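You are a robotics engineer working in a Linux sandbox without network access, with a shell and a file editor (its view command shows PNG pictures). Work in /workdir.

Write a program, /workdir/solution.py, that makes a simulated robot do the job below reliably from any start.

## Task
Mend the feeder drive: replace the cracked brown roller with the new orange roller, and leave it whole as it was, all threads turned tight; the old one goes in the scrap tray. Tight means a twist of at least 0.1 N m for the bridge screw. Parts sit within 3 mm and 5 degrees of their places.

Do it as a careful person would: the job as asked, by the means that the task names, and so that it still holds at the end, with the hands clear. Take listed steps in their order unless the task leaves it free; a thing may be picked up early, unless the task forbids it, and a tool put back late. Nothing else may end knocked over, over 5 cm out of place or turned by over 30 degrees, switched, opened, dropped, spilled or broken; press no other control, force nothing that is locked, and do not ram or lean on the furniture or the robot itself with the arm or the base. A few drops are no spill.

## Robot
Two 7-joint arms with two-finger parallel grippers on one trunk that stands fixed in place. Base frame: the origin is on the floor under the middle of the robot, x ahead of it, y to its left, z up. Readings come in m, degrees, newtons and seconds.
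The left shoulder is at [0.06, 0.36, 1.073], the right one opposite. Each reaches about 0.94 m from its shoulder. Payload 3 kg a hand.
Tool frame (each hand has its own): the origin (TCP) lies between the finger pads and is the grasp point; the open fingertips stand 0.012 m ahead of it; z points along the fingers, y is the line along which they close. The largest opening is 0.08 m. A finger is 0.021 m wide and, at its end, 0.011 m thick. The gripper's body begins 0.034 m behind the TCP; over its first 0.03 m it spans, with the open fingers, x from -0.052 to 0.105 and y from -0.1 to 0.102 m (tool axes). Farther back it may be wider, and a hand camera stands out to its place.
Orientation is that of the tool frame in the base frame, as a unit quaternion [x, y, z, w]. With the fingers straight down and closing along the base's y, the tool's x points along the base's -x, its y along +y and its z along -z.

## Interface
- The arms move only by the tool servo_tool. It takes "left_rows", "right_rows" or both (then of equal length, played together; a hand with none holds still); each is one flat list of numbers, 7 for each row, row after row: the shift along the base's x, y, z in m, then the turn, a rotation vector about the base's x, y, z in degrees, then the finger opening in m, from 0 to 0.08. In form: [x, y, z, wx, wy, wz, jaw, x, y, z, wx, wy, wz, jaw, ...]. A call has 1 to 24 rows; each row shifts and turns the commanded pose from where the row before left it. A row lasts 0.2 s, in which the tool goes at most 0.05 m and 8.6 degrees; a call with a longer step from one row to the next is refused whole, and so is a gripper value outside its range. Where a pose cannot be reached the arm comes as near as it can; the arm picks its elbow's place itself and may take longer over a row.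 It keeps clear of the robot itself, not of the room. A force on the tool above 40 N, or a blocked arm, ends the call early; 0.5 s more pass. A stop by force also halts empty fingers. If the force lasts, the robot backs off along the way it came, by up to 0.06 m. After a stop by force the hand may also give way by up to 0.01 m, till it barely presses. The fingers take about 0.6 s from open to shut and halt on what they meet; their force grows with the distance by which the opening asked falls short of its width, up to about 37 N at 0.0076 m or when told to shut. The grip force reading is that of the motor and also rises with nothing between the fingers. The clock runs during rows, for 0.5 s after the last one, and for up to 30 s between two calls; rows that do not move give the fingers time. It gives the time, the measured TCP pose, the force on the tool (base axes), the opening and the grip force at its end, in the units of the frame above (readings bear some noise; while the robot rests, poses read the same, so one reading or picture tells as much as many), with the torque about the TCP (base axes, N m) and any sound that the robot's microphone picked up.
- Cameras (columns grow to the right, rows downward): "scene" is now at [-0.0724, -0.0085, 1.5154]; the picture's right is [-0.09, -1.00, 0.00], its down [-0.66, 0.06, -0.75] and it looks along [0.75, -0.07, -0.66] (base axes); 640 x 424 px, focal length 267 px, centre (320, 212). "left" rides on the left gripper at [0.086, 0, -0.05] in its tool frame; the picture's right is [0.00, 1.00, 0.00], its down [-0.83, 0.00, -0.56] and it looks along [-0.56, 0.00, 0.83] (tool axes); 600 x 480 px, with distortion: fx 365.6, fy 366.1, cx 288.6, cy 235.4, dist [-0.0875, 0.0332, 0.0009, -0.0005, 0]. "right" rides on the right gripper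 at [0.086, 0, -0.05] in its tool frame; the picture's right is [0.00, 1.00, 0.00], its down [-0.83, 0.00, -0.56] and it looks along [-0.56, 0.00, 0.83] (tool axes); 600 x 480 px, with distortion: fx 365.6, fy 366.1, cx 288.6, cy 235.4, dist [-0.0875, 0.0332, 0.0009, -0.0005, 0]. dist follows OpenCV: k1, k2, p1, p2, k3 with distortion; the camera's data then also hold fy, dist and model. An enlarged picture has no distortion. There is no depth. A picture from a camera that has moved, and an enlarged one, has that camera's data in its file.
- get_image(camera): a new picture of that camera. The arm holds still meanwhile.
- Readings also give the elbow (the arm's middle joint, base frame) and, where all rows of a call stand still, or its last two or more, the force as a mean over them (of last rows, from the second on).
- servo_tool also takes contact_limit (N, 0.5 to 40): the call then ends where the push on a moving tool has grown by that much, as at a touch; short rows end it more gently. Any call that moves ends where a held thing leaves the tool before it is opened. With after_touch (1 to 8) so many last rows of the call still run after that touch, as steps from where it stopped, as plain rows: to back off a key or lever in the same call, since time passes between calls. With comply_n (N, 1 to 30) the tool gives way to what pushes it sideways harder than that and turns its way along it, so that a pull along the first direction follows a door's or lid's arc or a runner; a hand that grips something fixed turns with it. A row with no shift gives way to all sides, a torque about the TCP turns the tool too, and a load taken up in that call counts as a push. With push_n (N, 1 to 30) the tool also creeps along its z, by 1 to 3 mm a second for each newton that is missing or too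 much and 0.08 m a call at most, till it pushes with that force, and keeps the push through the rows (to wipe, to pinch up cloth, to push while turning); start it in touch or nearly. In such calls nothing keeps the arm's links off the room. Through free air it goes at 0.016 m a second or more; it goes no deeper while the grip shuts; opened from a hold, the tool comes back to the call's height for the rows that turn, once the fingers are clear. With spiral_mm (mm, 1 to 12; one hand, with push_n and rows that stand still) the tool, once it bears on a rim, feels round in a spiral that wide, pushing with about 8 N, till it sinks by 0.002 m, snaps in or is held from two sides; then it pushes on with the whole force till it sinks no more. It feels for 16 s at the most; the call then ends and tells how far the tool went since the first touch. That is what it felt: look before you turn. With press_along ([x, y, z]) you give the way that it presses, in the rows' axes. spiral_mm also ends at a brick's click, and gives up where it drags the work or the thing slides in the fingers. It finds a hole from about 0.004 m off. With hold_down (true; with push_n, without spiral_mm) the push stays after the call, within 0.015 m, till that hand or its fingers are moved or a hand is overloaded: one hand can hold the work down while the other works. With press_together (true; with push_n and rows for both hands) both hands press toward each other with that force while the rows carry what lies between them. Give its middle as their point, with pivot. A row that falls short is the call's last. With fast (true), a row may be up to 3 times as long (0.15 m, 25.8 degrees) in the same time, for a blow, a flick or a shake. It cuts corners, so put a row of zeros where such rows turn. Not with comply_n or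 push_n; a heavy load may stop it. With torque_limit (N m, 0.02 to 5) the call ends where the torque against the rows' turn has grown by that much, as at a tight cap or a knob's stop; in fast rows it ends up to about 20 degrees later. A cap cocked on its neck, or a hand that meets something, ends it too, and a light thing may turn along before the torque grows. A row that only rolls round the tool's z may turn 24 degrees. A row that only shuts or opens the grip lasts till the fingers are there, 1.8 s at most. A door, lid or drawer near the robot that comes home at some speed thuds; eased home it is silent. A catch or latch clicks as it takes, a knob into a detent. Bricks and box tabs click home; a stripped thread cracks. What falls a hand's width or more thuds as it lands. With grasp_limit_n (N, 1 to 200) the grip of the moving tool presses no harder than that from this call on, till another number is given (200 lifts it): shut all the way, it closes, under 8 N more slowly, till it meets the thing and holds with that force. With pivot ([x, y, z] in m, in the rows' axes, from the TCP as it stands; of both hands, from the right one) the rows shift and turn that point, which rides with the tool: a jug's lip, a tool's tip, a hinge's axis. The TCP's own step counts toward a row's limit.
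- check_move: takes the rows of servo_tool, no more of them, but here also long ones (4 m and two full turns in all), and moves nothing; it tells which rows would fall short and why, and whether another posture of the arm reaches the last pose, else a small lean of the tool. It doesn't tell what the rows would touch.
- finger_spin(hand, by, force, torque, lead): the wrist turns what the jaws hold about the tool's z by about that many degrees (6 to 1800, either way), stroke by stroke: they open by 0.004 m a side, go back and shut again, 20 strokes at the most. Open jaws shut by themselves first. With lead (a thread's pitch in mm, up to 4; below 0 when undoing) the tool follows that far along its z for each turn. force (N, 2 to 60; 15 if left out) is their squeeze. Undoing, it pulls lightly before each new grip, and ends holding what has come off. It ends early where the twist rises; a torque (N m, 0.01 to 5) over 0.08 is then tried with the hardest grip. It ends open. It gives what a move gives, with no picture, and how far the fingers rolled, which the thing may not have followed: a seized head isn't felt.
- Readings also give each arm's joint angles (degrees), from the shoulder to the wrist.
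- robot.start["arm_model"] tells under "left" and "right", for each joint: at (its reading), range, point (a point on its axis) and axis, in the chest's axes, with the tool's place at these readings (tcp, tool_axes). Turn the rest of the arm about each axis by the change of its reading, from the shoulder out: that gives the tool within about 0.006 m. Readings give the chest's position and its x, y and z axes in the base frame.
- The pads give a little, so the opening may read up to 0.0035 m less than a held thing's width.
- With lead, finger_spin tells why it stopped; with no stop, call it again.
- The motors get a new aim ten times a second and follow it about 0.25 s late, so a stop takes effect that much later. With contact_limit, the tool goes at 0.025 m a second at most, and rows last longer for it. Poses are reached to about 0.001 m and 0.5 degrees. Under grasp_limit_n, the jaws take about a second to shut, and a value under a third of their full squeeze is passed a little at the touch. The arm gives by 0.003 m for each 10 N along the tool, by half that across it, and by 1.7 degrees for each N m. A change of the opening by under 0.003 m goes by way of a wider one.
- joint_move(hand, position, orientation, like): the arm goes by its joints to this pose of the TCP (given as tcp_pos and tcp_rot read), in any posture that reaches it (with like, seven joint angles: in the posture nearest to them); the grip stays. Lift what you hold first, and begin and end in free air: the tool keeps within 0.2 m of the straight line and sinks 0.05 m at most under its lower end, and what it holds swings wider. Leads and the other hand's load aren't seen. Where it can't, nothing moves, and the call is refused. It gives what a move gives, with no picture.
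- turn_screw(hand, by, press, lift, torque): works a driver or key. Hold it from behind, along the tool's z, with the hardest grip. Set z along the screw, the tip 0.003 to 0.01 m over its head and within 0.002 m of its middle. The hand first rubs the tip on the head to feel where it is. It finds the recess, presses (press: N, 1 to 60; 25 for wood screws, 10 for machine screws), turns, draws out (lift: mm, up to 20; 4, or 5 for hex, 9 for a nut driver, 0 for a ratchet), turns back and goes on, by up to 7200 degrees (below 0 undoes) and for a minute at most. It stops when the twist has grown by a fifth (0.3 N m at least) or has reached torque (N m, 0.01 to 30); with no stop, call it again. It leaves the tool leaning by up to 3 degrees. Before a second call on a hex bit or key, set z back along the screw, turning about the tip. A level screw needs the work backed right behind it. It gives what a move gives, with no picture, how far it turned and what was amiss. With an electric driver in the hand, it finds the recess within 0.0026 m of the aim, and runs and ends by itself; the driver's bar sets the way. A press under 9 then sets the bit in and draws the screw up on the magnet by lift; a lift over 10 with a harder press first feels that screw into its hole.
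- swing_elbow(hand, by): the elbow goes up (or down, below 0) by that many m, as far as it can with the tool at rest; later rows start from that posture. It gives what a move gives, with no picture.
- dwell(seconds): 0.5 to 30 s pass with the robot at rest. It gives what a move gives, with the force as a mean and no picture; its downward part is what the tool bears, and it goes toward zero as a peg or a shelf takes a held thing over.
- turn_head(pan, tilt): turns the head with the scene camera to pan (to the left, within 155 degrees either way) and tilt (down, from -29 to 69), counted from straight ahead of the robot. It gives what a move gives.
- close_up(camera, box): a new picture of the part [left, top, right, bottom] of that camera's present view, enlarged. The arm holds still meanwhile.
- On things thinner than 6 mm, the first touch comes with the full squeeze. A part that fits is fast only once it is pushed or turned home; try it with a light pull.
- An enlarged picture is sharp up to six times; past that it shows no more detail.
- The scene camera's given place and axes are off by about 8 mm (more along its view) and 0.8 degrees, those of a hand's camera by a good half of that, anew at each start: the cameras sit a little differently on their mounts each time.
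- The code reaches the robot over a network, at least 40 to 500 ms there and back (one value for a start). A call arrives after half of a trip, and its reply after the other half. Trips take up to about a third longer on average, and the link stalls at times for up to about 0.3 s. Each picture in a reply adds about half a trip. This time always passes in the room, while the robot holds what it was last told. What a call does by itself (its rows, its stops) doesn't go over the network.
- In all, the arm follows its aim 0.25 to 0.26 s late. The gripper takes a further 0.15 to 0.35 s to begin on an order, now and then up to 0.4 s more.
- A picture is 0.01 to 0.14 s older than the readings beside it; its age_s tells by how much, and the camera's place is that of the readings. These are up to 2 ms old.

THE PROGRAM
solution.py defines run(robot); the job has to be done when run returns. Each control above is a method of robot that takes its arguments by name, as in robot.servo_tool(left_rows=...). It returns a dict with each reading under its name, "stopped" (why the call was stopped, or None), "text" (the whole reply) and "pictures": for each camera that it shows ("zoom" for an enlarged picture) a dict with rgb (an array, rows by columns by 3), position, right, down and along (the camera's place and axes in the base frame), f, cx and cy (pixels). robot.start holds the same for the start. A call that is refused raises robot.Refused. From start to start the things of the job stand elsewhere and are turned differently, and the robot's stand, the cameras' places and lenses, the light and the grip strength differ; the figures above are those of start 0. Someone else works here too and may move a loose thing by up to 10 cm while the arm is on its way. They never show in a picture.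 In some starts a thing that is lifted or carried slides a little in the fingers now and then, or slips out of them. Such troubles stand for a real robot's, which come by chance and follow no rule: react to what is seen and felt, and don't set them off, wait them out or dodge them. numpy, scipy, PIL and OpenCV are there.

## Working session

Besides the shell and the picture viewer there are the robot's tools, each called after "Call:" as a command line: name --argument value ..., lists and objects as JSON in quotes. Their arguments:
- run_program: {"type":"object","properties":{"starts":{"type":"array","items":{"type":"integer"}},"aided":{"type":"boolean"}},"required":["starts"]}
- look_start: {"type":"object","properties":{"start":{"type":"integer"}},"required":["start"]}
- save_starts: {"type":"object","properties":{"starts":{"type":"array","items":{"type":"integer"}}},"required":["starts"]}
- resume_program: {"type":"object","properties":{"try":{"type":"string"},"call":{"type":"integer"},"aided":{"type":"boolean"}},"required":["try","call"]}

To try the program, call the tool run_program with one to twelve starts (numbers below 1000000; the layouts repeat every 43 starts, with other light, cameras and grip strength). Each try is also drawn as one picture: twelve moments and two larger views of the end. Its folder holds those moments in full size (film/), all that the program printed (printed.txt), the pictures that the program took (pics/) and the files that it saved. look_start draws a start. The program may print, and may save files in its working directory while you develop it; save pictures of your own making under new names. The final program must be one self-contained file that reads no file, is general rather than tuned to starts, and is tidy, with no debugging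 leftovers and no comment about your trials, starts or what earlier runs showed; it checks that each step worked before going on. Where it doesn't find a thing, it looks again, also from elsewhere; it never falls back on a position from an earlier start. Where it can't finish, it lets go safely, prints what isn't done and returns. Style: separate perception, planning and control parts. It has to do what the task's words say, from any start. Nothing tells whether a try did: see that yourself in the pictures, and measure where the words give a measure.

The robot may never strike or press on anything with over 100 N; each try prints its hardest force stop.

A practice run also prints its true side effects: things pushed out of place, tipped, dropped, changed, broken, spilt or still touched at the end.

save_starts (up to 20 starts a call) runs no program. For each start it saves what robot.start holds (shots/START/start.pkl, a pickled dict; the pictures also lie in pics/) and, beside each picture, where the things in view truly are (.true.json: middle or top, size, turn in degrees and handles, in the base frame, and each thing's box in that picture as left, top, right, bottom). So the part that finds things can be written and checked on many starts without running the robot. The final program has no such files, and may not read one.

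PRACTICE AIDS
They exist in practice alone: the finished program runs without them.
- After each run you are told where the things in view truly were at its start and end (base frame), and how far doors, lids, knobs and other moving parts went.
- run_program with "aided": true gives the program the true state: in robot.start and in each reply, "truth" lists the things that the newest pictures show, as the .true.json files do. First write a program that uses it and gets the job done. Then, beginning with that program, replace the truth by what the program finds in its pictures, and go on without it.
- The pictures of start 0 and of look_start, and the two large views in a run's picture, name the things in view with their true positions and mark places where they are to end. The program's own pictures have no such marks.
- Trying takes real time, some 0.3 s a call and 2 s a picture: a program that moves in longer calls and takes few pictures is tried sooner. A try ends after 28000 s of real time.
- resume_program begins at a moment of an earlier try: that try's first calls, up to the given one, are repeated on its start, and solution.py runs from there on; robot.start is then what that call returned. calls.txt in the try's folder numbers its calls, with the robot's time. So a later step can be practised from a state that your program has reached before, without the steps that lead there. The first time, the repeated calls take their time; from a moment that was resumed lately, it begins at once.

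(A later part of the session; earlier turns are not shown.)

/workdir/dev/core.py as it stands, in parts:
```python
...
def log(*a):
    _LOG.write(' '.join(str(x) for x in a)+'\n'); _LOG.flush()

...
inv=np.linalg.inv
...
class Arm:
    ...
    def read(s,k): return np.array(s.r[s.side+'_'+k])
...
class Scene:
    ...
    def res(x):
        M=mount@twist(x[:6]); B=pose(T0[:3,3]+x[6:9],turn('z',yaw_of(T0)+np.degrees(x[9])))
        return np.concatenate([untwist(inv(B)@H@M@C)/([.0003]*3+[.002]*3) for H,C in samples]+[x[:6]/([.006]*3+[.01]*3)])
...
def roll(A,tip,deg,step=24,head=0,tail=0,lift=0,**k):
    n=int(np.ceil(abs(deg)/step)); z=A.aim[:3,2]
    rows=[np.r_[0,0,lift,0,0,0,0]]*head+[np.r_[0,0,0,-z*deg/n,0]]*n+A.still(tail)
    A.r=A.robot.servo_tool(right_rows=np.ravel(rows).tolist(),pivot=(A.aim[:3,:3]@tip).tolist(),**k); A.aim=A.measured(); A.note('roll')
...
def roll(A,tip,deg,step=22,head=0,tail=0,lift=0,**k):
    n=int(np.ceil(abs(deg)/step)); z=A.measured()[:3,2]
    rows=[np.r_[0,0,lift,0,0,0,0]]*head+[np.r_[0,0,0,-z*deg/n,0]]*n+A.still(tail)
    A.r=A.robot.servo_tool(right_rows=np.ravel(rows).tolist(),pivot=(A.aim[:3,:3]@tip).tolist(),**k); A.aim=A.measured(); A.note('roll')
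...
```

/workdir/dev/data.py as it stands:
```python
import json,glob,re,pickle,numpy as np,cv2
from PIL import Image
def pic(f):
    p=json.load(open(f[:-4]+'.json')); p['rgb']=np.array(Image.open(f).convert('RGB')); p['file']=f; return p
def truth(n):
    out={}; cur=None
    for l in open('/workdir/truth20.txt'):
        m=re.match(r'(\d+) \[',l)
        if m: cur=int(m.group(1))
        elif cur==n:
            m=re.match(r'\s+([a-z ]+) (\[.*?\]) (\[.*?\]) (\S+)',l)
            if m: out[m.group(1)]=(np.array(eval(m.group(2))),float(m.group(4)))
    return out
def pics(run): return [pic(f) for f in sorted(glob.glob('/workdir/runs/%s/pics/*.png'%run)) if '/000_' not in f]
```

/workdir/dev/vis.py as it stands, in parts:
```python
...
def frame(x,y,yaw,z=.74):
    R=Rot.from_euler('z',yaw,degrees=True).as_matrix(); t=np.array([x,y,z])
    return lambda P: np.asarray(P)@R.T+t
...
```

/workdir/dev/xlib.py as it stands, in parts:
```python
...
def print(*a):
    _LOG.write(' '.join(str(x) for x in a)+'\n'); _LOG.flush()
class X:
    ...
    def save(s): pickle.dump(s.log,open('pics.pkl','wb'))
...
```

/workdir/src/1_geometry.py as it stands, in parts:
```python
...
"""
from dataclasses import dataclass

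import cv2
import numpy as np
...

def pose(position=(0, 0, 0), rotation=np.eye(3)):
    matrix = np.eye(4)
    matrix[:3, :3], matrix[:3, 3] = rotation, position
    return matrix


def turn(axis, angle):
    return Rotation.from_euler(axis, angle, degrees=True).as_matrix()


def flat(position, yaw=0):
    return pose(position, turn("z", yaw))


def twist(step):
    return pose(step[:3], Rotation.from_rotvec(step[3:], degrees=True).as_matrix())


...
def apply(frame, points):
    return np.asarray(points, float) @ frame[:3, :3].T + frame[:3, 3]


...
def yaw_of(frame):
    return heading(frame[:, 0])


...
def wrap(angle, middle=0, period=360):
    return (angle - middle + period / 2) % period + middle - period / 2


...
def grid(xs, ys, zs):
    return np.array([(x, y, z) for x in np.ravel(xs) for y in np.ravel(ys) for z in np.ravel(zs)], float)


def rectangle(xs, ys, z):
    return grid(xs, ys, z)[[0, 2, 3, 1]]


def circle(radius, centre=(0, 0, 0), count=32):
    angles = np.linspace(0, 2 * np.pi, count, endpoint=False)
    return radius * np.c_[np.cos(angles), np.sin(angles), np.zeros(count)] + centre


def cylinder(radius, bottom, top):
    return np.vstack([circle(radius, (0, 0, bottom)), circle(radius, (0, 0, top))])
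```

View /workdir/m.png

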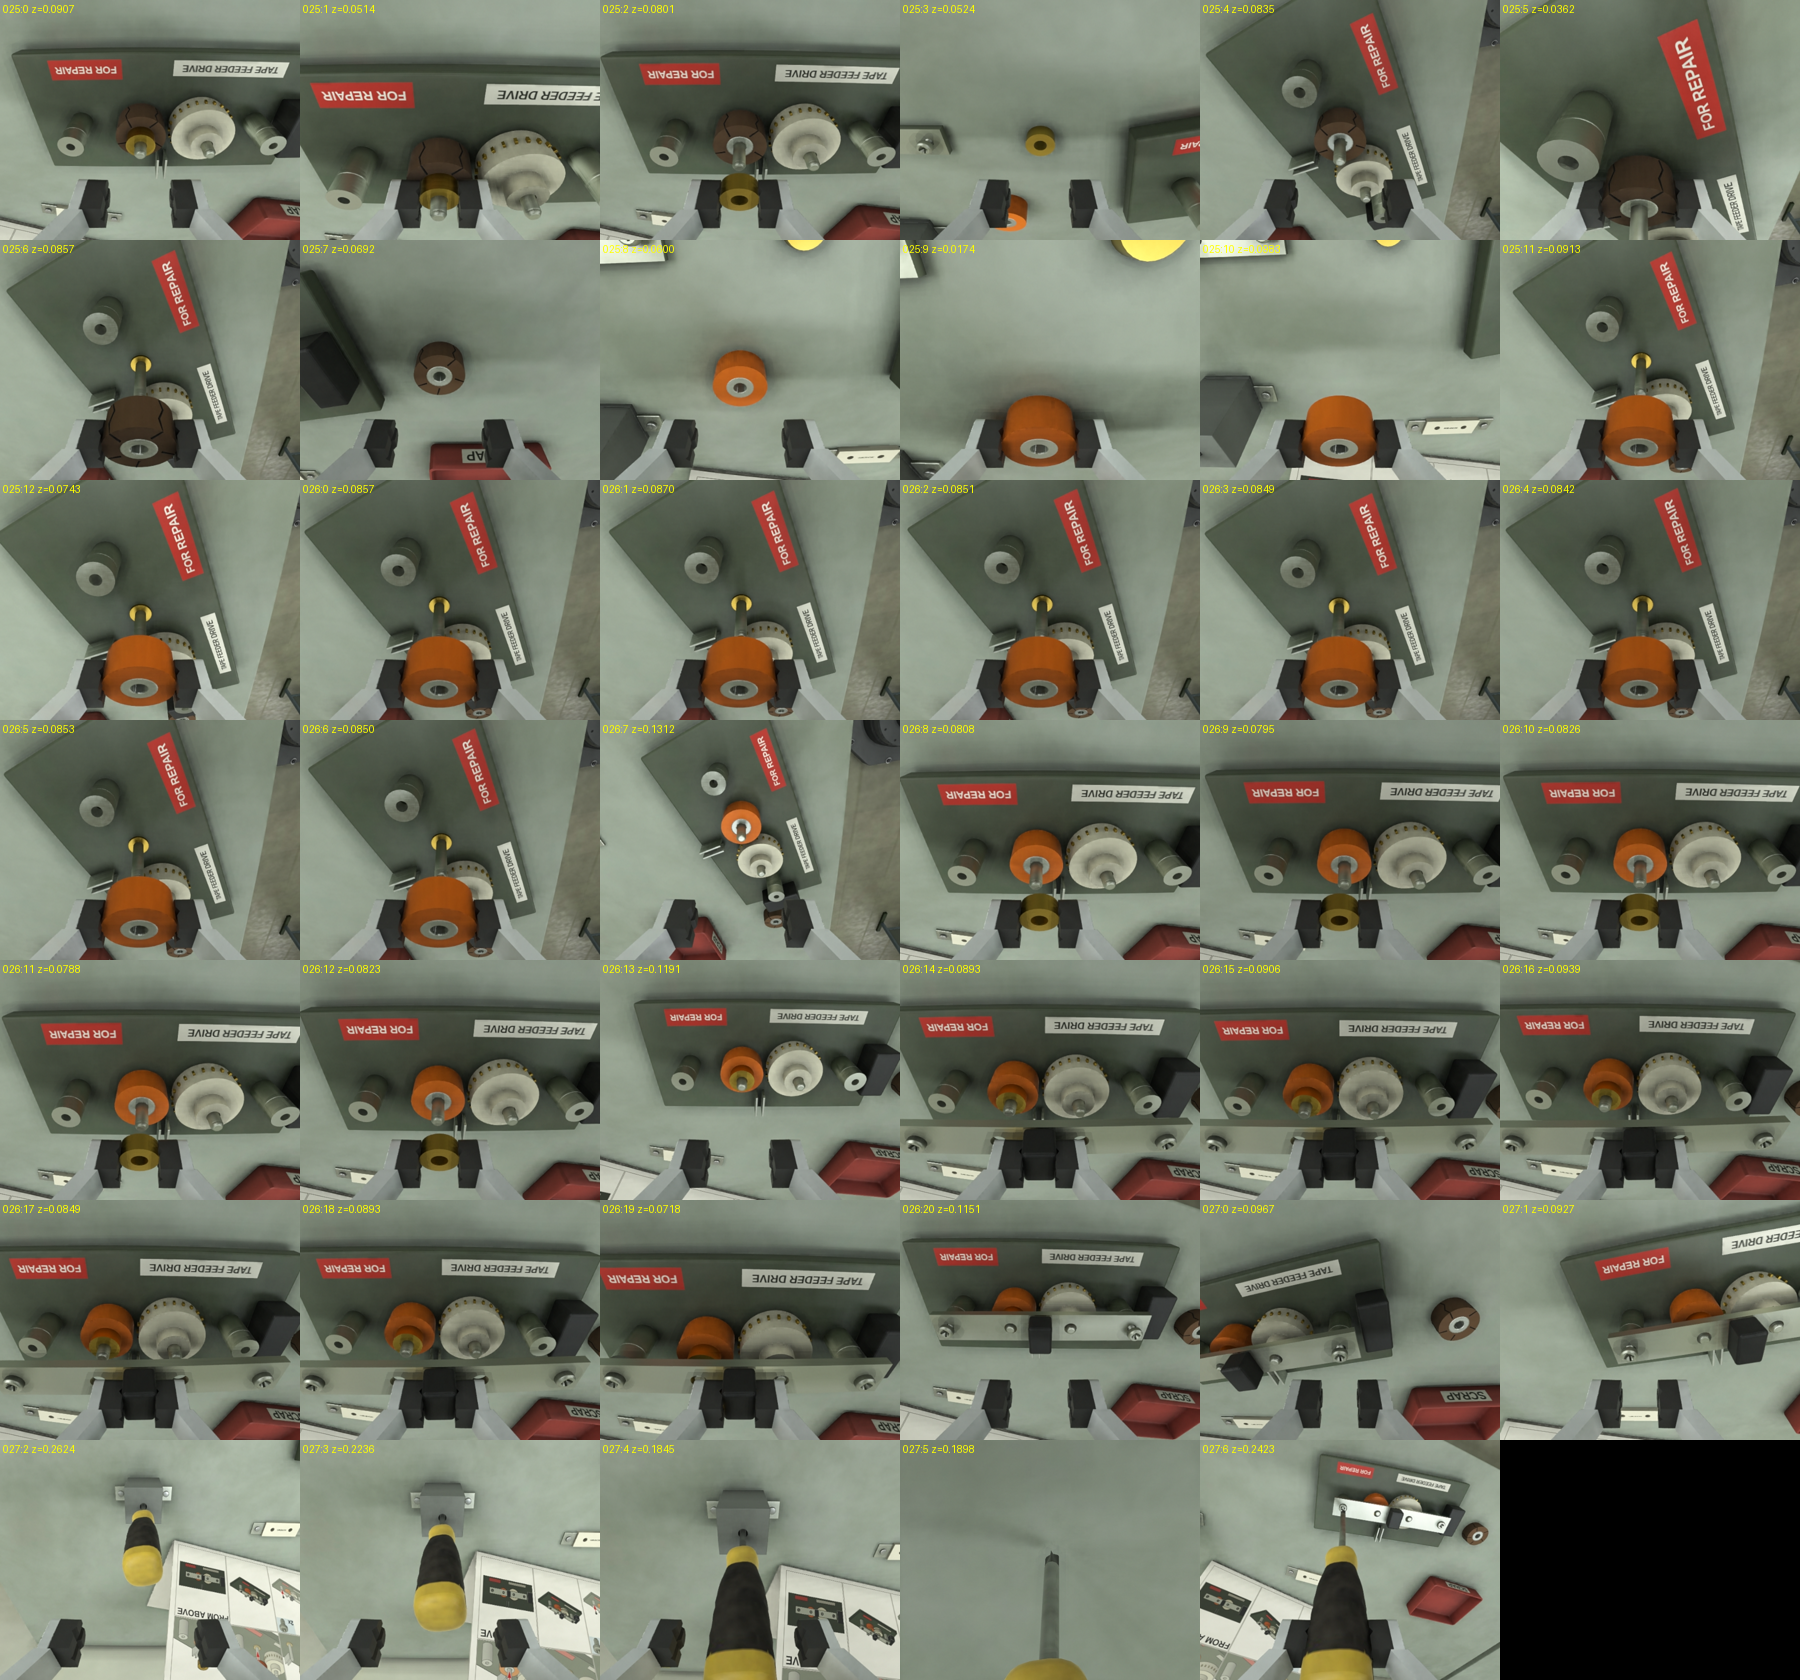

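```bash
cd /workdir && python3 - <<'EOF'
s=open('src/1_geometry.py').read()
s=s.replace("from dataclasses import dataclass\n","from dataclasses import dataclass\nfrom functools import cached_property\n")
open('src/1_geometry.py','w').write(s)
EOF
cat > src/2_things.py <<'EOF'
# ======================================================================================================================
# The things: a thing's frame lies in the middle of its underside
# ======================================================================================================================

BENCH = 0.74
AREA = ((0.45, 1.0), (-0.62, 0.52))


@dataclass(eq=False)
class Thing:
    name: str
    top: np.ndarray  # points that cover it from above
    colour: str = ""


@dataclass(eq=False, kw_only=True)
class Part(Thing):
    """A thing that sits on the drive's pins."""
    height: float
    seat: np.ndarray  # its pose on the drive
    grip: float  # height of the grasp point over its underside
    width: float  # the opening while it is held
    jaw: float  # the opening that fits round it on its seat
    radius: float = 0
    core: float = 0  # radius of a ring's bush or bore


def slab(length, width, height):
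    return grid(np.arange(-length / 2, length / 2 + 1e-6, 0.002), np.arange(-width / 2, width / 2 + 1e-6, 0.002), height)


def disc(radius, height):
    points = slab(2 * radius, 2 * radius, height)
    return points[norm(points[:, :2], axis=1) <= radius]


PLATE_TOP, PIN_TOP, BRIDGE_TOP, HEAD_TOP = 0.016, 0.055, 0.051, 0.056
ROLLER_PIN, SCREWS, PITCH = 0.0225, (0.07, -0.07), 0.001
HOLDER_TOP, DRIVER_TOP, DRIVER_GRIP = 0.07, 0.209, 0.183

DRIVE = Thing("feeder drive", np.vstack([slab(0.22, 0.11, PLATE_TOP), slab(0.21, 0.05, PIN_TOP), slab(0.02, 0.03, 0.068)]))
TRAY = Thing("scrap tray", slab(0.13, 0.1, 0.03), "red")
DRIVER = Thing("screwdriver", np.vstack([disc(0.04, HOLDER_TOP), disc(0.018, DRIVER_TOP)]), "yellow")
BRIDGE = Part("bridge", slab(0.164, 0.024, 0.021), height=0.021, seat=flat((0, 0, 0.047)),
              grip=0.0205, width=0.0153, jaw=0.03)
SPACER = Part("spacer", disc(0.01, 0.009), "yellow", height=0.009, seat=flat((ROLLER_PIN, 0, 0.037)),
              grip=0.0135, width=0.0186, jaw=0.032, radius=0.01, core=0.0043)
OLD_ROLLER, NEW_ROLLER = (
    Part(name, disc(0.018, 0.018), colour, height=0.018, seat=flat((ROLLER_PIN, 0, 0.019), 65),
         grip=0.017, width=0.035, jaw=0.046, radius=0.018, core=0.009)
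    for name, colour in (("cracked roller", "brown"), ("new roller", "orange")))


EOF
cat > src/3_perception.py <<'EOF'
# ======================================================================================================================
# Perception
# ======================================================================================================================

class View:
    """A picture with the model of the camera that took it."""

    def __init__(self, picture, frame=None):
        axes = Rotation.from_matrix(np.column_stack([picture[key] for key in ("right", "down", "along")]))
        self.frame = pose(picture["position"], axes.as_matrix()) if frame is None else frame
        self.image = picture["rgb"].astype(np.float32)
        self.size = np.array(self.image.shape[1::-1])
        self.focal = np.array([picture["f"], picture.get("fy", picture["f"])])
        self.centre = np.array([picture["cx"], picture["cy"]])
        self.distortion = np.array(picture.get("dist", np.zeros(5)), float)

    def project(self, points):
        local = apply(inv(self.frame), points)
        x, y = np.moveaxis(local[..., :2] / np.maximum(local[..., 2:], 0.01), -1, 0)
        k1, k2, p1, p2, k3 = self.distortion
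        r2 = np.minimum(x * x + y * y, 4)
        gain = 1 + r2 * (k1 + r2 * (k2 + r2 * k3))
        bent = [x * gain + 2 * p1 * x * y + p2 * (r2 + 2 * x * x), y * gain + 2 * p2 * x * y + p1 * (r2 + 2 * y * y)]
        return np.stack(bent, -1) * self.focal + self.centre

    def ray(self, pixel):
        bent = (np.asarray(pixel, float) - self.centre) / self.focal
        straight = cv2.undistortPoints(bent.reshape(1, 1, 2), np.eye(3), self.distortion).ravel()
        return self.frame[:3, :3] @ np.r_[straight, 1]

    def sees(self, points, border=8):
        pixels = self.project(points)
        return np.all((pixels > border) & (pixels < self.size - border), axis=-1)

    def sample(self, pixels, image=None):
        pixels = np.clip(pixels - 0.5, -9, 9999).astype(np.float32)
        return cv2.remap(self.image if image is None else image, pixels[..., 0], pixels[..., 1], cv2.INTER_CUBIC)

    @cached_property
    def features(self):
        """Maps of brightness, of edge strength and of each colour, free of the camera's colour cast."""
        smooth = cv2.GaussianBlur(self.image, (0, 0), 0.8)
        greys = smooth[np.ptp(smooth, axis=2) < 0.3 * smooth.max(axis=2)]
        tint = np.median(greys[greys.sum(axis=1) >= np.median(greys.sum(axis=1))], axis=0)
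        red, green, blue = np.moveaxis(smooth / tint, 2, 0)
        total = red + green + blue + 0.1
        redness, yellowness, light = (red - green) / total, (green - blue) / total, np.log(total / 3.1)
        strength, hue = np.hypot(redness, yellowness), np.degrees(np.arctan2(yellowness, redness))
        maps = {"light": light, "dark": light < -1, "redness": redness,
                "edge": np.minimum(np.hypot(*np.gradient(light)), 0.06) / 0.06,
                "red": (strength > 0.17) & (hue > -25) & (hue < 12),
                "orange": (strength > 0.26) & (hue > 13) & (hue < 47),
                "yellow": (strength > 0.13) & (hue > 48) & (hue < 95),
                "brown": (strength > 0.08) & (strength < 0.28) & (hue > -10) & (hue < 40) & (light < -0.3)}
        return {name: values.astype(np.float32) for name, values in maps.items()}


# ---- Coarse search. A clue says that a feature is higher at some points of a thing than at others, and by how much.

def line(start, end, count=9):
    return np.linspace(start, end, count)


def clues_for(thing):
    if thing is DRIVE:
        beside = line((-0.08, -0.031, PLATE_TOP), (0.085, -0.03, PLATE_TOP))
        rim = np.vstack([line((-0.1, -0.051, PLATE_TOP), (0.1, -0.051, PLATE_TOP), 3), beside,
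                         line((0.1, -0.04, PLATE_TOP), (0.1, 0.04, PLATE_TOP), 5)])
        around = np.vstack([line((-0.1, -0.075, 0), (0.1, -0.075, 0)), line((0.13, -0.04, 0), (0.13, 0.04, 0), 5)])
        return [("light", line((-0.074, -0.044, PLATE_TOP), (-0.006, -0.044, PLATE_TOP)), beside, 0.5),
                ("redness", line((0.041, -0.043, PLATE_TOP), (0.079, -0.043, PLATE_TOP)), beside, 0.17),
                ("light", around, rim, 0.5)]
    if thing is TRAY:
        return [("red", grid(np.linspace(-0.058, 0.058, 7), np.linspace(-0.043, 0.043, 5), 0.02),
                 np.vstack([grid((-0.08, 0.08), np.linspace(-0.04, 0.04, 5), 0.02),
                            grid(np.linspace(-0.05, 0.05, 5), (-0.065, 0.065), 0.02)]), 0.9)]
    if thing is DRIVER:
        return [("yellow", circle(0.009, (0, 0, 0.195), 8), circle(0.035, (0, 0, 0.195), 8), 0.9),
                ("dark", circle(0.005, (0, 0, 0.15), 8), circle(0.035, (0, 0, 0.15), 8), 0.7)]
    if thing is BRIDGE:
        along = np.r_[np.linspace(-0.08, -0.02, 10), np.linspace(0.02, 0.08, 10)]
        return [("dark", slab(0.008, 0.012, 0.018), circle(0.035, (0, 0, 0.01), 12), 0.9),
                ("edge", grid(along, (-0.012, 0.012), 0.003), grid(along, (-0.024, 0.024), 0), 0.5)]
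    middle = (0, 0, 0.75 * thing.height)
    return [(thing.colour, circle(0.75 * thing.radius, middle, 12), circle(1.9 * thing.radius, middle, 12), 0.9)]


def search(view, clues, area, yaws=(0,), level=BENCH, step=0.003):
    """The level pose within an area that meets the clues best, and how well: about 1 where the thing is."""
    margin = int(max(norm(points[:, :2], axis=1).max() for clue in clues for points in clue[1:3]) / step) + 1
    xs, ys = (np.arange(low - margin * step, high + margin * step, step) for low, high in area)
    layers = {}

    def mean_at(feature, points, yaw):
        key = feature, points[0, 2]
        if key not in layers:
            pixels = view.project(grid(xs, ys, level + key[1])).reshape(len(xs), len(ys), 2)
            layers[key] = cv2.GaussianBlur(view.sample(pixels, view.features[feature]), (0, 0), 0.6)
        cells = np.rint(points @ turn("z", yaw).T / step).astype(int) + margin
        rows, columns = len(xs) - 2 * margin, len(ys) - 2 * margin
        return sum(layers[key][i:i + rows, j:j + columns] for i, j, _ in cells) / len(cells)

    best, found = -1, None
    for yaw in yaws:
        met = [np.clip((mean_at(feature, high, yaw) - mean_at(feature, low, yaw)) / full, 0, 1.5)
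               for feature, high, low, full in clues]
        score = cv2.GaussianBlur(np.prod(met, axis=0) ** (1 / len(met)), (0, 0), 0.6)
        if score.max() > best:
            i, j = np.unravel_index(score.argmax(), score.shape)
            best, found = score.max(), flat((xs[i + margin], ys[j + margin], level), yaw)
    return found, best


def around(frame, span):
    return [(value - span, value + span) for value in frame[:2, 3]]


def spot(view, thing, area=AREA, level=BENCH):
    """Where a thing stands, to a few millimetres of what the camera tells, or None."""
    yaws = {DRIVE: range(-180, 180, 4), TRAY: range(-180, 0, 10), BRIDGE: range(-180, 0, 3)}.get(thing, (0,))
    found, score = search(view, clues_for(thing), area, yaws, level, 0.002 if thing in (BRIDGE, SPACER) else 0.003)
    return found if score > 0.5 else None


# ---- Fine fit. An edge is a row: a point, the direction there, and the colour by which the inner side stands out.

TINTS = {"light": np.full(3, 1 / 3), "dark": np.full(3, -1 / 3), "any": np.zeros(3),
         "red": np.array([1, -0.5, -0.5]), "brown": np.array([1, -0.5, -0.5]),
         "orange": np.array([1, -0.2, -0.8]), "yellow": np.array([0.5, 0.5, -1])}


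def edge(start, end, tint, spacing=0.004):
    step = np.subtract(end, start)
    count = max(1, round(norm(step) / spacing))
    points = start + np.outer((np.arange(count) + 0.5) / count, step)
    return np.hstack([points, np.tile(np.r_[step / norm(step), TINTS[tint]], (count, 1))])


def loop(corners, tint, spacing=0.004):
    """The edges of a polygon that runs counter-clockwise."""
    return np.vstack([edge(start, end, tint, spacing) for start, end in zip(corners, np.roll(corners, -1, axis=0))])


def outline(view, frame, points, tint, spacing=0.003):
    """The silhouette of a convex body."""
    return loop(points[ConvexHull(view.project(apply(frame, points))).vertices[::-1]], tint, spacing)


def averted(view, frame, edges, margin=0):
    """Those of a top face's edges whose side walls the camera doesn't see."""
    camera = apply(inv(frame), view.frame[:3, 3])
    return edges[np.sum((camera - edges[:, :3]) * np.cross(edges[:, 3:6], (0, 0, 1)), axis=1) < margin]


def drive_edges(view, frame, closed):
    edges = [loop(rectangle((-0.08, 0), (-0.0494, -0.0382), PLATE_TOP), "light"),
             loop(rectangle((0.035, 0.085), (-0.0498, -0.0358), PLATE_TOP), "red"),
             averted(view, frame, loop(rectangle((-0.11, 0.11), (-0.055, 0.055), 0.0145), "dark", 0.011))]
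    if closed:
        bridge = loop(rectangle((-0.082, 0.082), (-0.012, 0.012), BRIDGE_TOP), "light", 0.006)
        edges.append(averted(view, frame, bridge, 0.04))
    else:
        edges += [loop(circle(0.0025, (u, 0, 0.047), 10), "dark") for u in SCREWS]
    return np.vstack(edges)


def part_edges(view, frame, part):
    if part is BRIDGE:
        bar = outline(view, frame, grid((-0.082, 0.082), (-0.012, 0.012), (0, 0.004)), "any")
        knob = outline(view, frame, grid((-0.0078, 0.0078), (-0.0115, 0.0115), (0.004, 0.0205)), "dark", 0.002)
        return np.vstack([bar[np.abs(bar[:, 0]) > 0.035], knob])
    top = (0, 0, part.height)
    return np.vstack([outline(view, frame, cylinder(part.radius, 0, part.height), part.colour),
                      loop(circle(part.core, top, 20), "any")])


def pad_edges(gap):
    """The outer edges of the two finger pads, in the tool's frame."""
    edges = []
    for side in (1, -1):
        sides = [((0.0086, 0.0027, 0.01084), (0.0086, 0.0077, 0.01084)), ((0.0086, 0.0094, 0.0095), (0.0087, 0.0094, -0.0035)),
                 ((0.0073, 0.008, -0.0048), (-0.0067, 0.008, -0.0048)), ((-0.0081, 0.0067, -0.0048), (-0.0081, 0.0033, -0.0048))]
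        for ends in sides:
            ends = (np.array(ends) + (0, gap / 2, 0)) * (1, side, 1)
            edges.append(edge(*ends[::-side], "dark", 0.0013))
    return np.vstack(edges)


def in_picture(view, frame, edges):
    """The edges' pixels and their outward normals."""
    pixels = view.project(apply(frame, edges[:, :3]))
    along = view.project(apply(frame, edges[:, :3] + 1e-4 * edges[:, 3:6])) - pixels
    return pixels, along[:, ::-1] * (-1, 1) / norm(along, axis=1, keepdims=True)


def contrast(steps, edges):
    return np.where(edges[:, 6:].any(axis=1), np.sum(steps * edges[:, 6:], axis=-1), np.abs(steps).mean(axis=-1))


def shift_onto(view, frame, edges, reach):
    """The pose, shifted across the line of sight by up to so many pixels, that meets the most edges."""
    pixels, normals = in_picture(view, frame, edges)
    shifts = np.mgrid[-reach:reach + 1:1.5, -reach:reach + 1:1.5].reshape(2, -1).T
    inner, outer = (view.sample(pixels + shifts[:, None] + normals * side) for side in (-1.5, 1.5))
    shift = shifts[np.clip(contrast(inner - outer, edges), -20, 20).sum(axis=1).argmax()]
    middle = apply(frame, edges[:, :3].mean(axis=0))
    pixel, depth = view.project(middle), apply(inv(view.frame), middle)[2]
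    return pose((view.ray(pixel + shift) - view.ray(pixel)) * depth) @ frame


def trace(view, frame, edges, reach):
    """For each edge the strongest step within reach across it: its pixel, the normal, and whether there is one."""
    pixels, normals = in_picture(view, frame, edges)
    offsets = np.arange(-reach - 2, reach + 2.01, 0.5)
    across = pixels + normals * offsets[:, None, None]
    profile = sum(view.sample(across + normals[:, ::-1] * (side, -side)) for side in (-1, 0, 1)) / 3
    steps = contrast(-2 * gaussian_filter1d(profile, 1.2, axis=0, order=1), edges)
    peak = steps[4:-4].argmax(axis=0) + 4
    before, top, after = (steps[peak + side, np.arange(len(edges))] for side in (-1, 0, 1))
    offset = offsets[peak] + 0.5 * np.clip(0.5 * (before - after) / np.minimum(before - 2 * top + after, -1e-6), -1, 1)
    return pixels + normals * offset[:, None], normals, (top > 3) & (peak > 4) & (peak < len(offsets) - 5)


def fit(view, guess, edges, freedom, shift=24):
    """Fits edges to a picture. Returns the pose and the share of the edges that lie on a step in the picture.

    freedom is how far the guess may be off, along and about its own three axes.
    """
    edges = edges[view.sees(apply(guess, edges[:, :3]))]
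    if len(edges) < 20:
        return guess, 0
    start, change = shift_onto(view, guess, edges, shift), np.zeros(6)
    change[:3] = np.clip((inv(guess) @ start)[:3, 3] / freedom[:3], -2, 2)
    for reach in (8, 5, 3, 2, 2):
        pixels, normals, found = trace(view, guess @ twist(change * freedom), edges, reach)

        def misfit(values):
            offsets = view.project(apply(guess @ twist(values * freedom), edges[:, :3])) - pixels
            return np.r_[np.sum(offsets * normals, axis=1)[found], 0.2 * values]

        result = least_squares(misfit, change, loss="cauchy", f_scale=max(0.25, reach / 6 - 0.2))
        change = result.x
    return guess @ twist(change * freedom), np.sum(np.abs(result.fun[:-6]) < 0.8) / len(edges)


LOOSE = np.array([0.01, 0.01, 0.01, 1.2, 1.2, 2.5])
LEVEL = np.array([0.01, 0.01, 0.01, 0.1, 0.1, 2.5])
LYING = np.array([0.01, 0.01, 0.0003, 0.1, 0.1, 3])
PINCHED = np.array([0.0005, 0.005, 0.005, 5, 0.3, 0.3])
PADS = np.array([0.005, 0.005, 0.005, 0.001, 0.001, 0.6])


EOF
cat > dev/lib.py <<'EOF'
import sys,glob; sys.path.insert(0,'/workdir/dev')
import data, pickle
from PIL import Image,ImageDraw
for f in sorted(glob.glob('/workdir/src/[1-6]_*.py')): exec(compile(open(f).read(),f,'exec'))
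np.set_printoptions(precision=4,suppress=True,linewidth=170)
def draw(view,frame,edges,k=3,pad=25,size=None,text=''):
    px=view.project(apply(frame,edges[:,:3])); lo=np.maximum(px.min(0)-pad,0).astype(int); hi=np.minimum(px.max(0)+pad,view.size).astype(int)
    if size: k=min(size[0]/(hi[0]-lo[0]),size[1]/(hi[1]-lo[1]))
    im=Image.fromarray(view.image[lo[1]:hi[1],lo[0]:hi[0]].astype(np.uint8)); im=im.resize((int(im.width*k),int(im.height*k)),Image.BICUBIC); d=ImageDraw.Draw(im)
    for u,v in (px-lo)*k: d.ellipse([u-1,v-1,u+1,v+1],fill=(0,255,255))
    d.text((3,3),text,fill=(255,255,0)); return im
def sheet(ims,cols,out='/workdir/m.png'):
    w=max(i.width for i in ims); h=max(i.height for i in ims); W=Image.new('RGB',(cols*w,h*((len(ims)+cols-1)//cols)))
    for k,im in enumerate(ims): W.paste(im,(k%cols*w,k//cols*h))
    W.save(out)
EOF
cat > dev/t8.py <<'EOF'
exec(open('/workdir/dev/lib.py').read())
import time
N={DRIVE:'feeder drive base',TRAY:'scrap tray',DRIVER:'cross screwdriver',NEW_ROLLER:'new orange roller'}
for n in range(10):
    ps=data.pics('029_start%d'%n); T=data.truth(n)
    for i in (1,2,3):
        v=View(ps[i]); out=[]; t0=time.time()
        for th,name in N.items():
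            yaws = {DRIVE: range(-180, 180, 4), TRAY: range(-180, 0, 10)}.get(th, (0,))
            f,s=search(v,clues_for(th),AREA,yaws)
            out.append('%s %.2f (%d,%d) %d'%(th.name[-6:],s,*((f[:2,3]-T[name][0][:2])*1e3),wrap(yaw_of(f)-T[name][1],0,360 if th is DRIVE else 180) if len(yaws)>1 else 0))
        print(n,i,' | '.join(out),'%.1fs'%(time.time()-t0))
EOF
python3 --version; python3 dev/t8.py
```

```text
Python 3.13.15
0 1  drive 1.33 (5,-2) 0 | p tray 1.07 (0,-2) -4 | driver 1.14 (-6,3) 0 | roller 0.79 (-9,3) 0 4.4s
0 2  drive 1.29 (5,0) 0 | p tray 1.07 (3,0) -4 | driver 1.01 (-3,15) 0 | roller 0.68 (-3,12) 0 2.5s
0 3  drive 1.31 (5,0) 0 | p tray 0.52 (-8,-23) -4 | driver 0.00 (-381,-264) 0 | roller 0.10 (164,249) 0 2.2s
1 1  drive 1.33 (2,9) -1 | p tray 1.00 (29,25) 0 | driver 1.15 (5,19) 0 | roller 0.78 (7,17) 0 2.3s
1 2  drive 1.24 (-3,0) -1 | p tray 1.00 (-9,-4) 0 | driver 0.02 (-105,97) 0 | roller 0.90 (-1,0) 0 2.2s
1 3  drive 1.32 (-3,0) -1 | p tray 0.07 (-222,-325) -50 | driver 0.00 (-381,-365) 0 | roller 0.00 (-22,203) 0 2.3s
2 1  drive 1.28 (-4,0) 3 | p tray 1.05 (-13,0) 0 | driver 1.16 (-10,10) 0 | roller 0.79 (-4,3) 0 1.9s
2 2  drive 1.26 (1,0) 3 | p tray 1.09 (-1,-2) 0 | driver 0.06 (-187,337) 0 | roller 0.00 (-178,-351) 0 1.6s
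2 3  drive 1.14 (139,147) -73 | p tray 0.75 (1,-2) 0 | driver 0.00 (-331,-314) 0 | roller 0.00 (64,279) 0 1.4s
3 1  drive 1.27 (12,15) 0 | p tray 1.03 (1,18) 0 | driver 1.14 (7,19) 0 | roller 0.79 (2,18) 0 1.8s
3 2  drive 1.29 (231,276) -108 | p tray 1.05 (1,9) 0 | driver 0.08 (-184,346) 0 | roller 0.83 (5,-5) 0 2.1s
3 3  drive 1.23 (0,0) -4 | p tray 0.82 (4,21) 0 | driver 0.00 (-331,-314) 0 | roller 0.09 (-6,264) 0 1.5s
4 1  drive 1.31 (16,-9) 2 | p tray 1.01 (10,-4) 0 | driver 1.08 (16,0) 0 | roller 0.83 (16,-9) 0 1.5s
4 2  drive 1.33 (247,260) -62 | p tray 1.02 (10,7) 10 | driver 0.06 (-235,356) 0 | roller 0.00 (-223,-222) 0 1.4s
4 3  drive 1.26 (73,155) 110 | p tray 0.47 (-4,40) -90 | driver 0.01 (-208,353) 0 | roller 0.02 (-1,329) 0 1.5s
5 1  drive 1.30 (-7,8) 2 | p tray 1.04 (-13,9) 0 | driver 1.15 (-13,13) 0 | roller 0.79 (-18,11) 0 1.8s
5 2  drive 1.24 (4,-3) 2 | p tray 0.94 (-7,0) 0 | driver 0.03 (-253,331) 0 | roller 0.81 (-3,0) 0 2.2s
5 3  drive 1.18 (1,-6) -2 | p tray 0.34 (10,-53) -90 | driver 0.00 (-331,-314) 0 | roller 0.07 (-6,8) 0 2.5s
6 1  drive 1.29 (-23,6) 1 | p tray 1.03 (-30,0) 0 | driver 1.15 (-36,18) 0 | roller 0.75 (-30,14) 0 2.2s
6 2  drive 1.28 (6,0) 1 | p tray 0.86 (8,-24) -80 | driver 0.03 (-222,189) 0 | roller 0.90 (2,0) 0 1.9s
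6 3  drive 1.28 (6,0) 1 | p tray 0.80 (0,-27) -10 | driver 0.00 (-381,-264) 0 | roller 0.05 (125,173) 0 1.9s
7 1  drive 1.29 (22,-5) 0 | p tray 1.02 (22,-2) 0 | driver 1.14 (16,-4) 0 | roller 0.80 (8,0) 0 1.8s
7 2  drive 1.26 (10,-2) 0 | p tray 1.06 (4,-2) 0 | driver 0.09 (-97,100) 0 | roller 0.87 (8,0) 0 2.0s
7 3  drive 1.32 (88,210) 108 | p tray 0.31 (13,33) 70 | driver 0.00 (-331,-314) 0 | roller 0.07 (26,233) 0 1.8s
8 1  drive 1.30 (15,8) 1 | p tray 1.00 (23,13) 0 | driver 1.16 (5,16) 0 | roller 0.79 (3,15) 0 1.7s
8 2  drive 1.25 (6,0) 1 | p tray 1.09 (5,1) 0 | driver 0.11 (-87,94) 0 | roller 0.80 (6,3) 0 1.9s
8 3  drive 1.17 (6,-3) -3 | p tray 0.30 (8,-55) -90 | driver 0.00 (-381,-365) 0 | roller 0.06 (105,231) 0 1.9s
9 1  drive 1.31 (12,-2) 3 | p tray 1.01 (2,0) 0 | driver 1.13 (14,2) 0 | roller 0.78 (4,1) 0 1.5s
9 2  drive 1.27 (3,12) -1 | p tray 1.05 (5,17) 0 | driver 0.09 (-102,113) 0 | roller 0.87 (7,13) 0 1.5s
9 3  drive 1.18 (3,9) -1 | p tray 0.61 (8,-15) -80 | driver 0.00 (-381,-265) 0 | roller 0.06 (76,193) 0 1.5s
```

```bash
cd /workdir && python3 - <<'EOF'
s=open('src/3_perception.py').read()
s=s.replace('''        self.distortion = np.array(picture.get("dist", np.zeros(5)), float)
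''','''        self.distortion = np.array(picture.get("dist", np.zeros(5)), float)
        self.clear = np.ones(self.image.shape[:2], np.uint8)

    def mask_fingers(self, tool, gap):
        for side in (1, -1):
            pad = grid((-0.0105, 0.0105), (0, 0.011), (0.012, -0.008))
            shank = np.vstack([grid((-0.0105, 0.0105), (0.004, 0.015), -0.004), grid((-0.012, 0.012), (0.006, 0.032), -0.045)])
            for body in (pad, shank):
                pixels = self.project(apply(tool, (body + (0, gap / 2, 0)) * (1, side, 1)))
                cv2.fillConvexPoly(self.clear, cv2.convexHull(pixels.astype(np.int32)), 0)
''')
s=s.replace('''        return np.all((pixels > border) & (pixels < self.size - border), axis=-1)
''','''        inside = np.all((pixels > border) & (pixels < self.size - border), axis=-1)
        column, row = np.clip(pixels, 0, self.size - 1).astype(int).T
        return inside & (self.clear[row, column] > 0)
''')
s=s.replace("values.astype(np.float32) for name","values.astype(np.float32) * self.clear for name")
s=s.replace('''        return [("light", line((-0.074, -0.044, PLATE_TOP), (-0.006, -0.044, PLATE_TOP)), beside, 0.5),
                ("redness", line((0.041, -0.043, PLATE_TOP), (0.079, -0.043, PLATE_TOP)), beside, 0.17),
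                ("light", around, rim, 0.5)]
''','''        white = line((-0.074, -0.044, PLATE_TOP), (-0.006, -0.044, PLATE_TOP))
        red = line((0.041, -0.043, PLATE_TOP), (0.079, -0.043, PLATE_TOP))
        return [("light", white, beside, 0.6), ("light", surround, rim, 0.6), ("redness", red, beside[5:], 0.17),
                ("redness", red, line((0.041, -0.064, PLATE_TOP), (0.079, -0.064, PLATE_TOP)), 0.17)]
''').replace("        around = np.vstack([line((-0.1, -0.075","        surround = np.vstack([line((-0.1, -0.075")
open('src/3_perception.py','w').write(s)
s=open('dev/lib.py').read()
s+='''
MOUNT=pose([.086,0,-.05],Rotation.from_matrix(np.array([[0,1,0],[-.8272,0,-.5619],[-.5619,0,.8272]]).T).as_matrix())
def handview(p,gap=.08):
    v=View(p)
    if '_right' in p['file'] or '_left' in p['file']: v.mask_fingers(v.frame@inv(MOUNT),gap)
    return v
'''
open('dev/lib.py','w').write(s)
EOF
sed -i 's/v=View(ps\[i\])/v=handview(ps[i])/' dev/t8.py; python3 dev/t8.py | cut -c1-40
cat > dev/t9.py <<'EOF'
exec(open('/workdir/dev/lib.py').read())
L={r:pickle.load(open(f'runs/{r}_start5/pics.pkl','rb')) for r in('025','026','027')}
DOWN=np.diag([-1.,1,-1])
def hv(r,i,gap):
    p,aim,m,mount=L[r][i]; v=View(p,aim@mount); v.mask_fingers(aim,gap); return v,aim
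ims=[]
for r,i,part in[('025',2,SPACER),('026',8,SPACER),('026',11,SPACER),('025',6,OLD_ROLLER),('025',9,NEW_ROLLER),('025',10,NEW_ROLLER),('025',12,NEW_ROLLER),('026',3,NEW_ROLLER),('026',14,BRIDGE),('026',16,BRIDGE),('026',17,BRIDGE),('026',19,BRIDGE)]:
    v,aim=hv(r,i,part.width); G=aim@inv(pose((0,0,part.grip),turn('z',90)@DOWN)); res=[]
    for off in([0,0,0,0,0,0],[0,.004,0,0,0,0],[0,0,.004,0,0,0],[0,-.003,-.003,6,0,0]):
        g=G@twist(np.array(off,float)); E=part_edges(v,g,part); T,q=fit(v,g,E,PINCHED); E=part_edges(v,T,part); T,q=fit(v,T,E,PINCHED,3); D=inv(G)@T
        res.append('%s %.1f q%.2f'%(np.round(D[:3,3]*1e3,1),Rotation.from_matrix(D[:3,:3]).as_rotvec(degrees=True)[0],q))
        if len(res)==1: ims.append(draw(v,T,E[v.sees(apply(T,E[:,:3]))],size=(600,330),text=f'{r}:{i}'))
    print(r,i,part.name,' | '.join(res))
for r,i,part,gap in[('025',3,SPACER,.032),('025',7,OLD_ROLLER,.046),('025',8,NEW_ROLLER,.046)]:
    v,aim=hv(r,i,gap); f,s=search(v,clues_for(part),around(aim,.12),step=.002); E=part_edges(v,f,part); T,q=fit(v,f,E,LYING); print(part.name,s,f[:3,3],T[:3,3],q); ims.append(draw(v,T,E,size=(600,330)))
sheet(ims,3)
EOF
python3 dev/t9.py
```

```text
0 1  drive 1.28 (5,-2) 0 | p tray 1.07 (
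0 2  drive 1.23 (2,3) 0 | p tray 1.07 (3
0 3  drive 1.24 (2,3) 0 | p tray 0.48 (-
1 1  drive 1.23 (11,15) -1 | p tray 1.00
1 2  drive 1.15 (0,0) 3 | p tray 1.00 (-
1 3  drive 1.23 (-3,0) -1 | p tray 0.07 
2 1  drive 1.19 (-4,0) 3 | p tray 1.05 (
2 2  drive 1.18 (1,-2) 3 | p tray 1.09 (
2 3  drive 1.06 (1,-2) 3 | p tray 0.75 (
3 1  drive 1.20 (6,18) 4 | p tray 1.03 (
3 2  drive 1.17 (6,3) 0 | p tray 1.06 (1
3 3  drive 1.16 (0,3) 0 | p tray 0.82 (4
4 1  drive 1.24 (16,-6) 2 | p tray 1.01 
4 2  drive 1.19 (4,0) -2 | p tray 0.91 (
4 3  drive 1.14 (4,0) -2 | p tray 0.50 (
5 1  drive 1.21 (-7,8) 2 | p tray 1.04 (
5 2  drive 1.18 (4,-3) 2 | p tray 0.79 (
5 3  drive 1.11 (1,-6) -2 | p tray 0.33 
6 1  drive 1.21 (-20,9) 1 | p tray 1.03 
6 2  drive 1.21 (6,0) 1 | p tray 0.86 (8
6 3  drive 1.20 (6,0) 1 | p tray 0.72 (-
7 1  drive 1.24 (22,-5) 0 | p tray 1.02 
7 2  drive 1.19 (10,0) 0 | p tray 1.00 (
7 3  drive 1.14 (7,0) 0 | p tray 0.17 (-
8 1  drive 1.21 (15,11) 1 | p tray 1.00 
8 2  drive 1.16 (9,0) 1 | p tray 1.09 (5
8 3  drive 1.11 (6,-3) -3 | p tray 0.30 
9 1  drive 1.23 (12,-2) 3 | p tray 1.01 
9 2  drive 1.17 (6,12) 3 | p tray 0.99 (
9 3  drive 1.10 (3,9) -1 | p tray 0.61 (
025 2 spacer [-0.1  1.2 -1.3] 0.2 q1.00 | [-0.   1.2 -1.2] 0.1 q1.00 | [-0.   1.1 -1.2] 0.0 q1.00 | [-0.1  1.2 -1.3] 0.2 q1.00
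026 8 spacer [-0.1  1.9 -1.5] 0.4 q0.98 | [-0.1  1.9 -1.5] 0.4 q0.95 | [-0.1  1.9 -1.5] 0.4 q0.95 | [-0.1  1.9 -1.5] 0.4 q0.95
026 11 spacer [-0.   1.4 -1.2] -0.4 q0.93 | [-0.   1.4 -1.2] -0.4 q0.93 | [-0.   1.4 -1.2] -0.4 q0.93 | [-0.   1.4 -1.2] -0.4 q0.93
025 6 cracked roller [-0.   0.2 -1.4] -0.1 q0.90 | [-0.   0.2 -1.4] -0.1 q0.90 | [-0.   0.2 -1.4] -0.1 q0.88 | [-0.   0.2 -1.4] -0.1 q0.88
025 9 new roller [ 0.   0.5 -1.7] -0.1 q0.96 | [ 0.   0.5 -1.7] -0.1 q0.96 | [ 0.   0.5 -1.7] -0.1 q0.96 | [ 0.   0.5 -1.7] -0.1 q0.96
025 10 new roller [ 0.   0.7 -1.9] -0.2 q0.98 | [ 0.   0.7 -1.9] -0.2 q0.98 | [ 0.   0.7 -1.9] -0.2 q0.98 | [ 0.   0.7 -1.9] -0.1 q0.98
025 12 new roller [-0.1  0.4 -1.9] -0.1 q0.96 | [-0.1  0.4 -1.9] -0.1 q0.96 | [-0.1  0.4 -1.9] -0.1 q0.96 | [-0.1  0.4 -1.9] -0.1 q0.96
026 3 new roller [ 0.   0.5 -1.2] -0.2 q0.98 | [ 0.1  0.5 -1.2] -0.2 q0.98 | [ 0.1  0.6 -1.2] -0.1 q0.98 | [ 0.1  0.6 -1.2] -0.1 q0.98
026 14 bridge [0.7 3.7 2.7] 6.3 q0.42 | [0.7 3.7 2.7] 6.3 q0.43 | [ 1.2  8.2 -0.5] 9.7 q0.38 | [-0.7  3.3 -2.4] 5.2 q0.52
026 16 bridge [0.2 3.5 2.2] 3.7 q0.40 | [-0.4  2.6 -2.3] 6.1 q0.50 | [-1.9  1.3  2.1] -5.5 q0.50 | [ 0.   3.  -2.5] -0.1 q0.42
026 17 bridge [-0.2  1.  -1.5] -0.8 q0.39 | [-0.7  5.4 -3.8] 3.3 q0.51 | [ 0.7  1.8 10.8] -2.0 q0.13 | [-0.5  5.1 -3.6] 3.3 q0.51
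026 19 bridge [ 0.  -1.1  0.5] 0.5 q0.53 | [-0.4  0.9 -0.9] 2.6 q0.51 | [-4.2  3.4 -3. ] 4.7 q0.51 | [-0.1 -0.7  0.2] 0.9 q0.56
spacer 1.0672693 [ 0.6298 -0.1486  0.74  ] [ 0.6313 -0.1491  0.7385] 0.9655172413793104
cracked roller 1.0815705 [0.6377 0.1959 0.74  ] [0.6368 0.197  0.7381] 0.984375
new roller 1.0868624 [ 0.722 -0.181  0.74 ] [ 0.7181 -0.1814  0.7395] 0.984375
```

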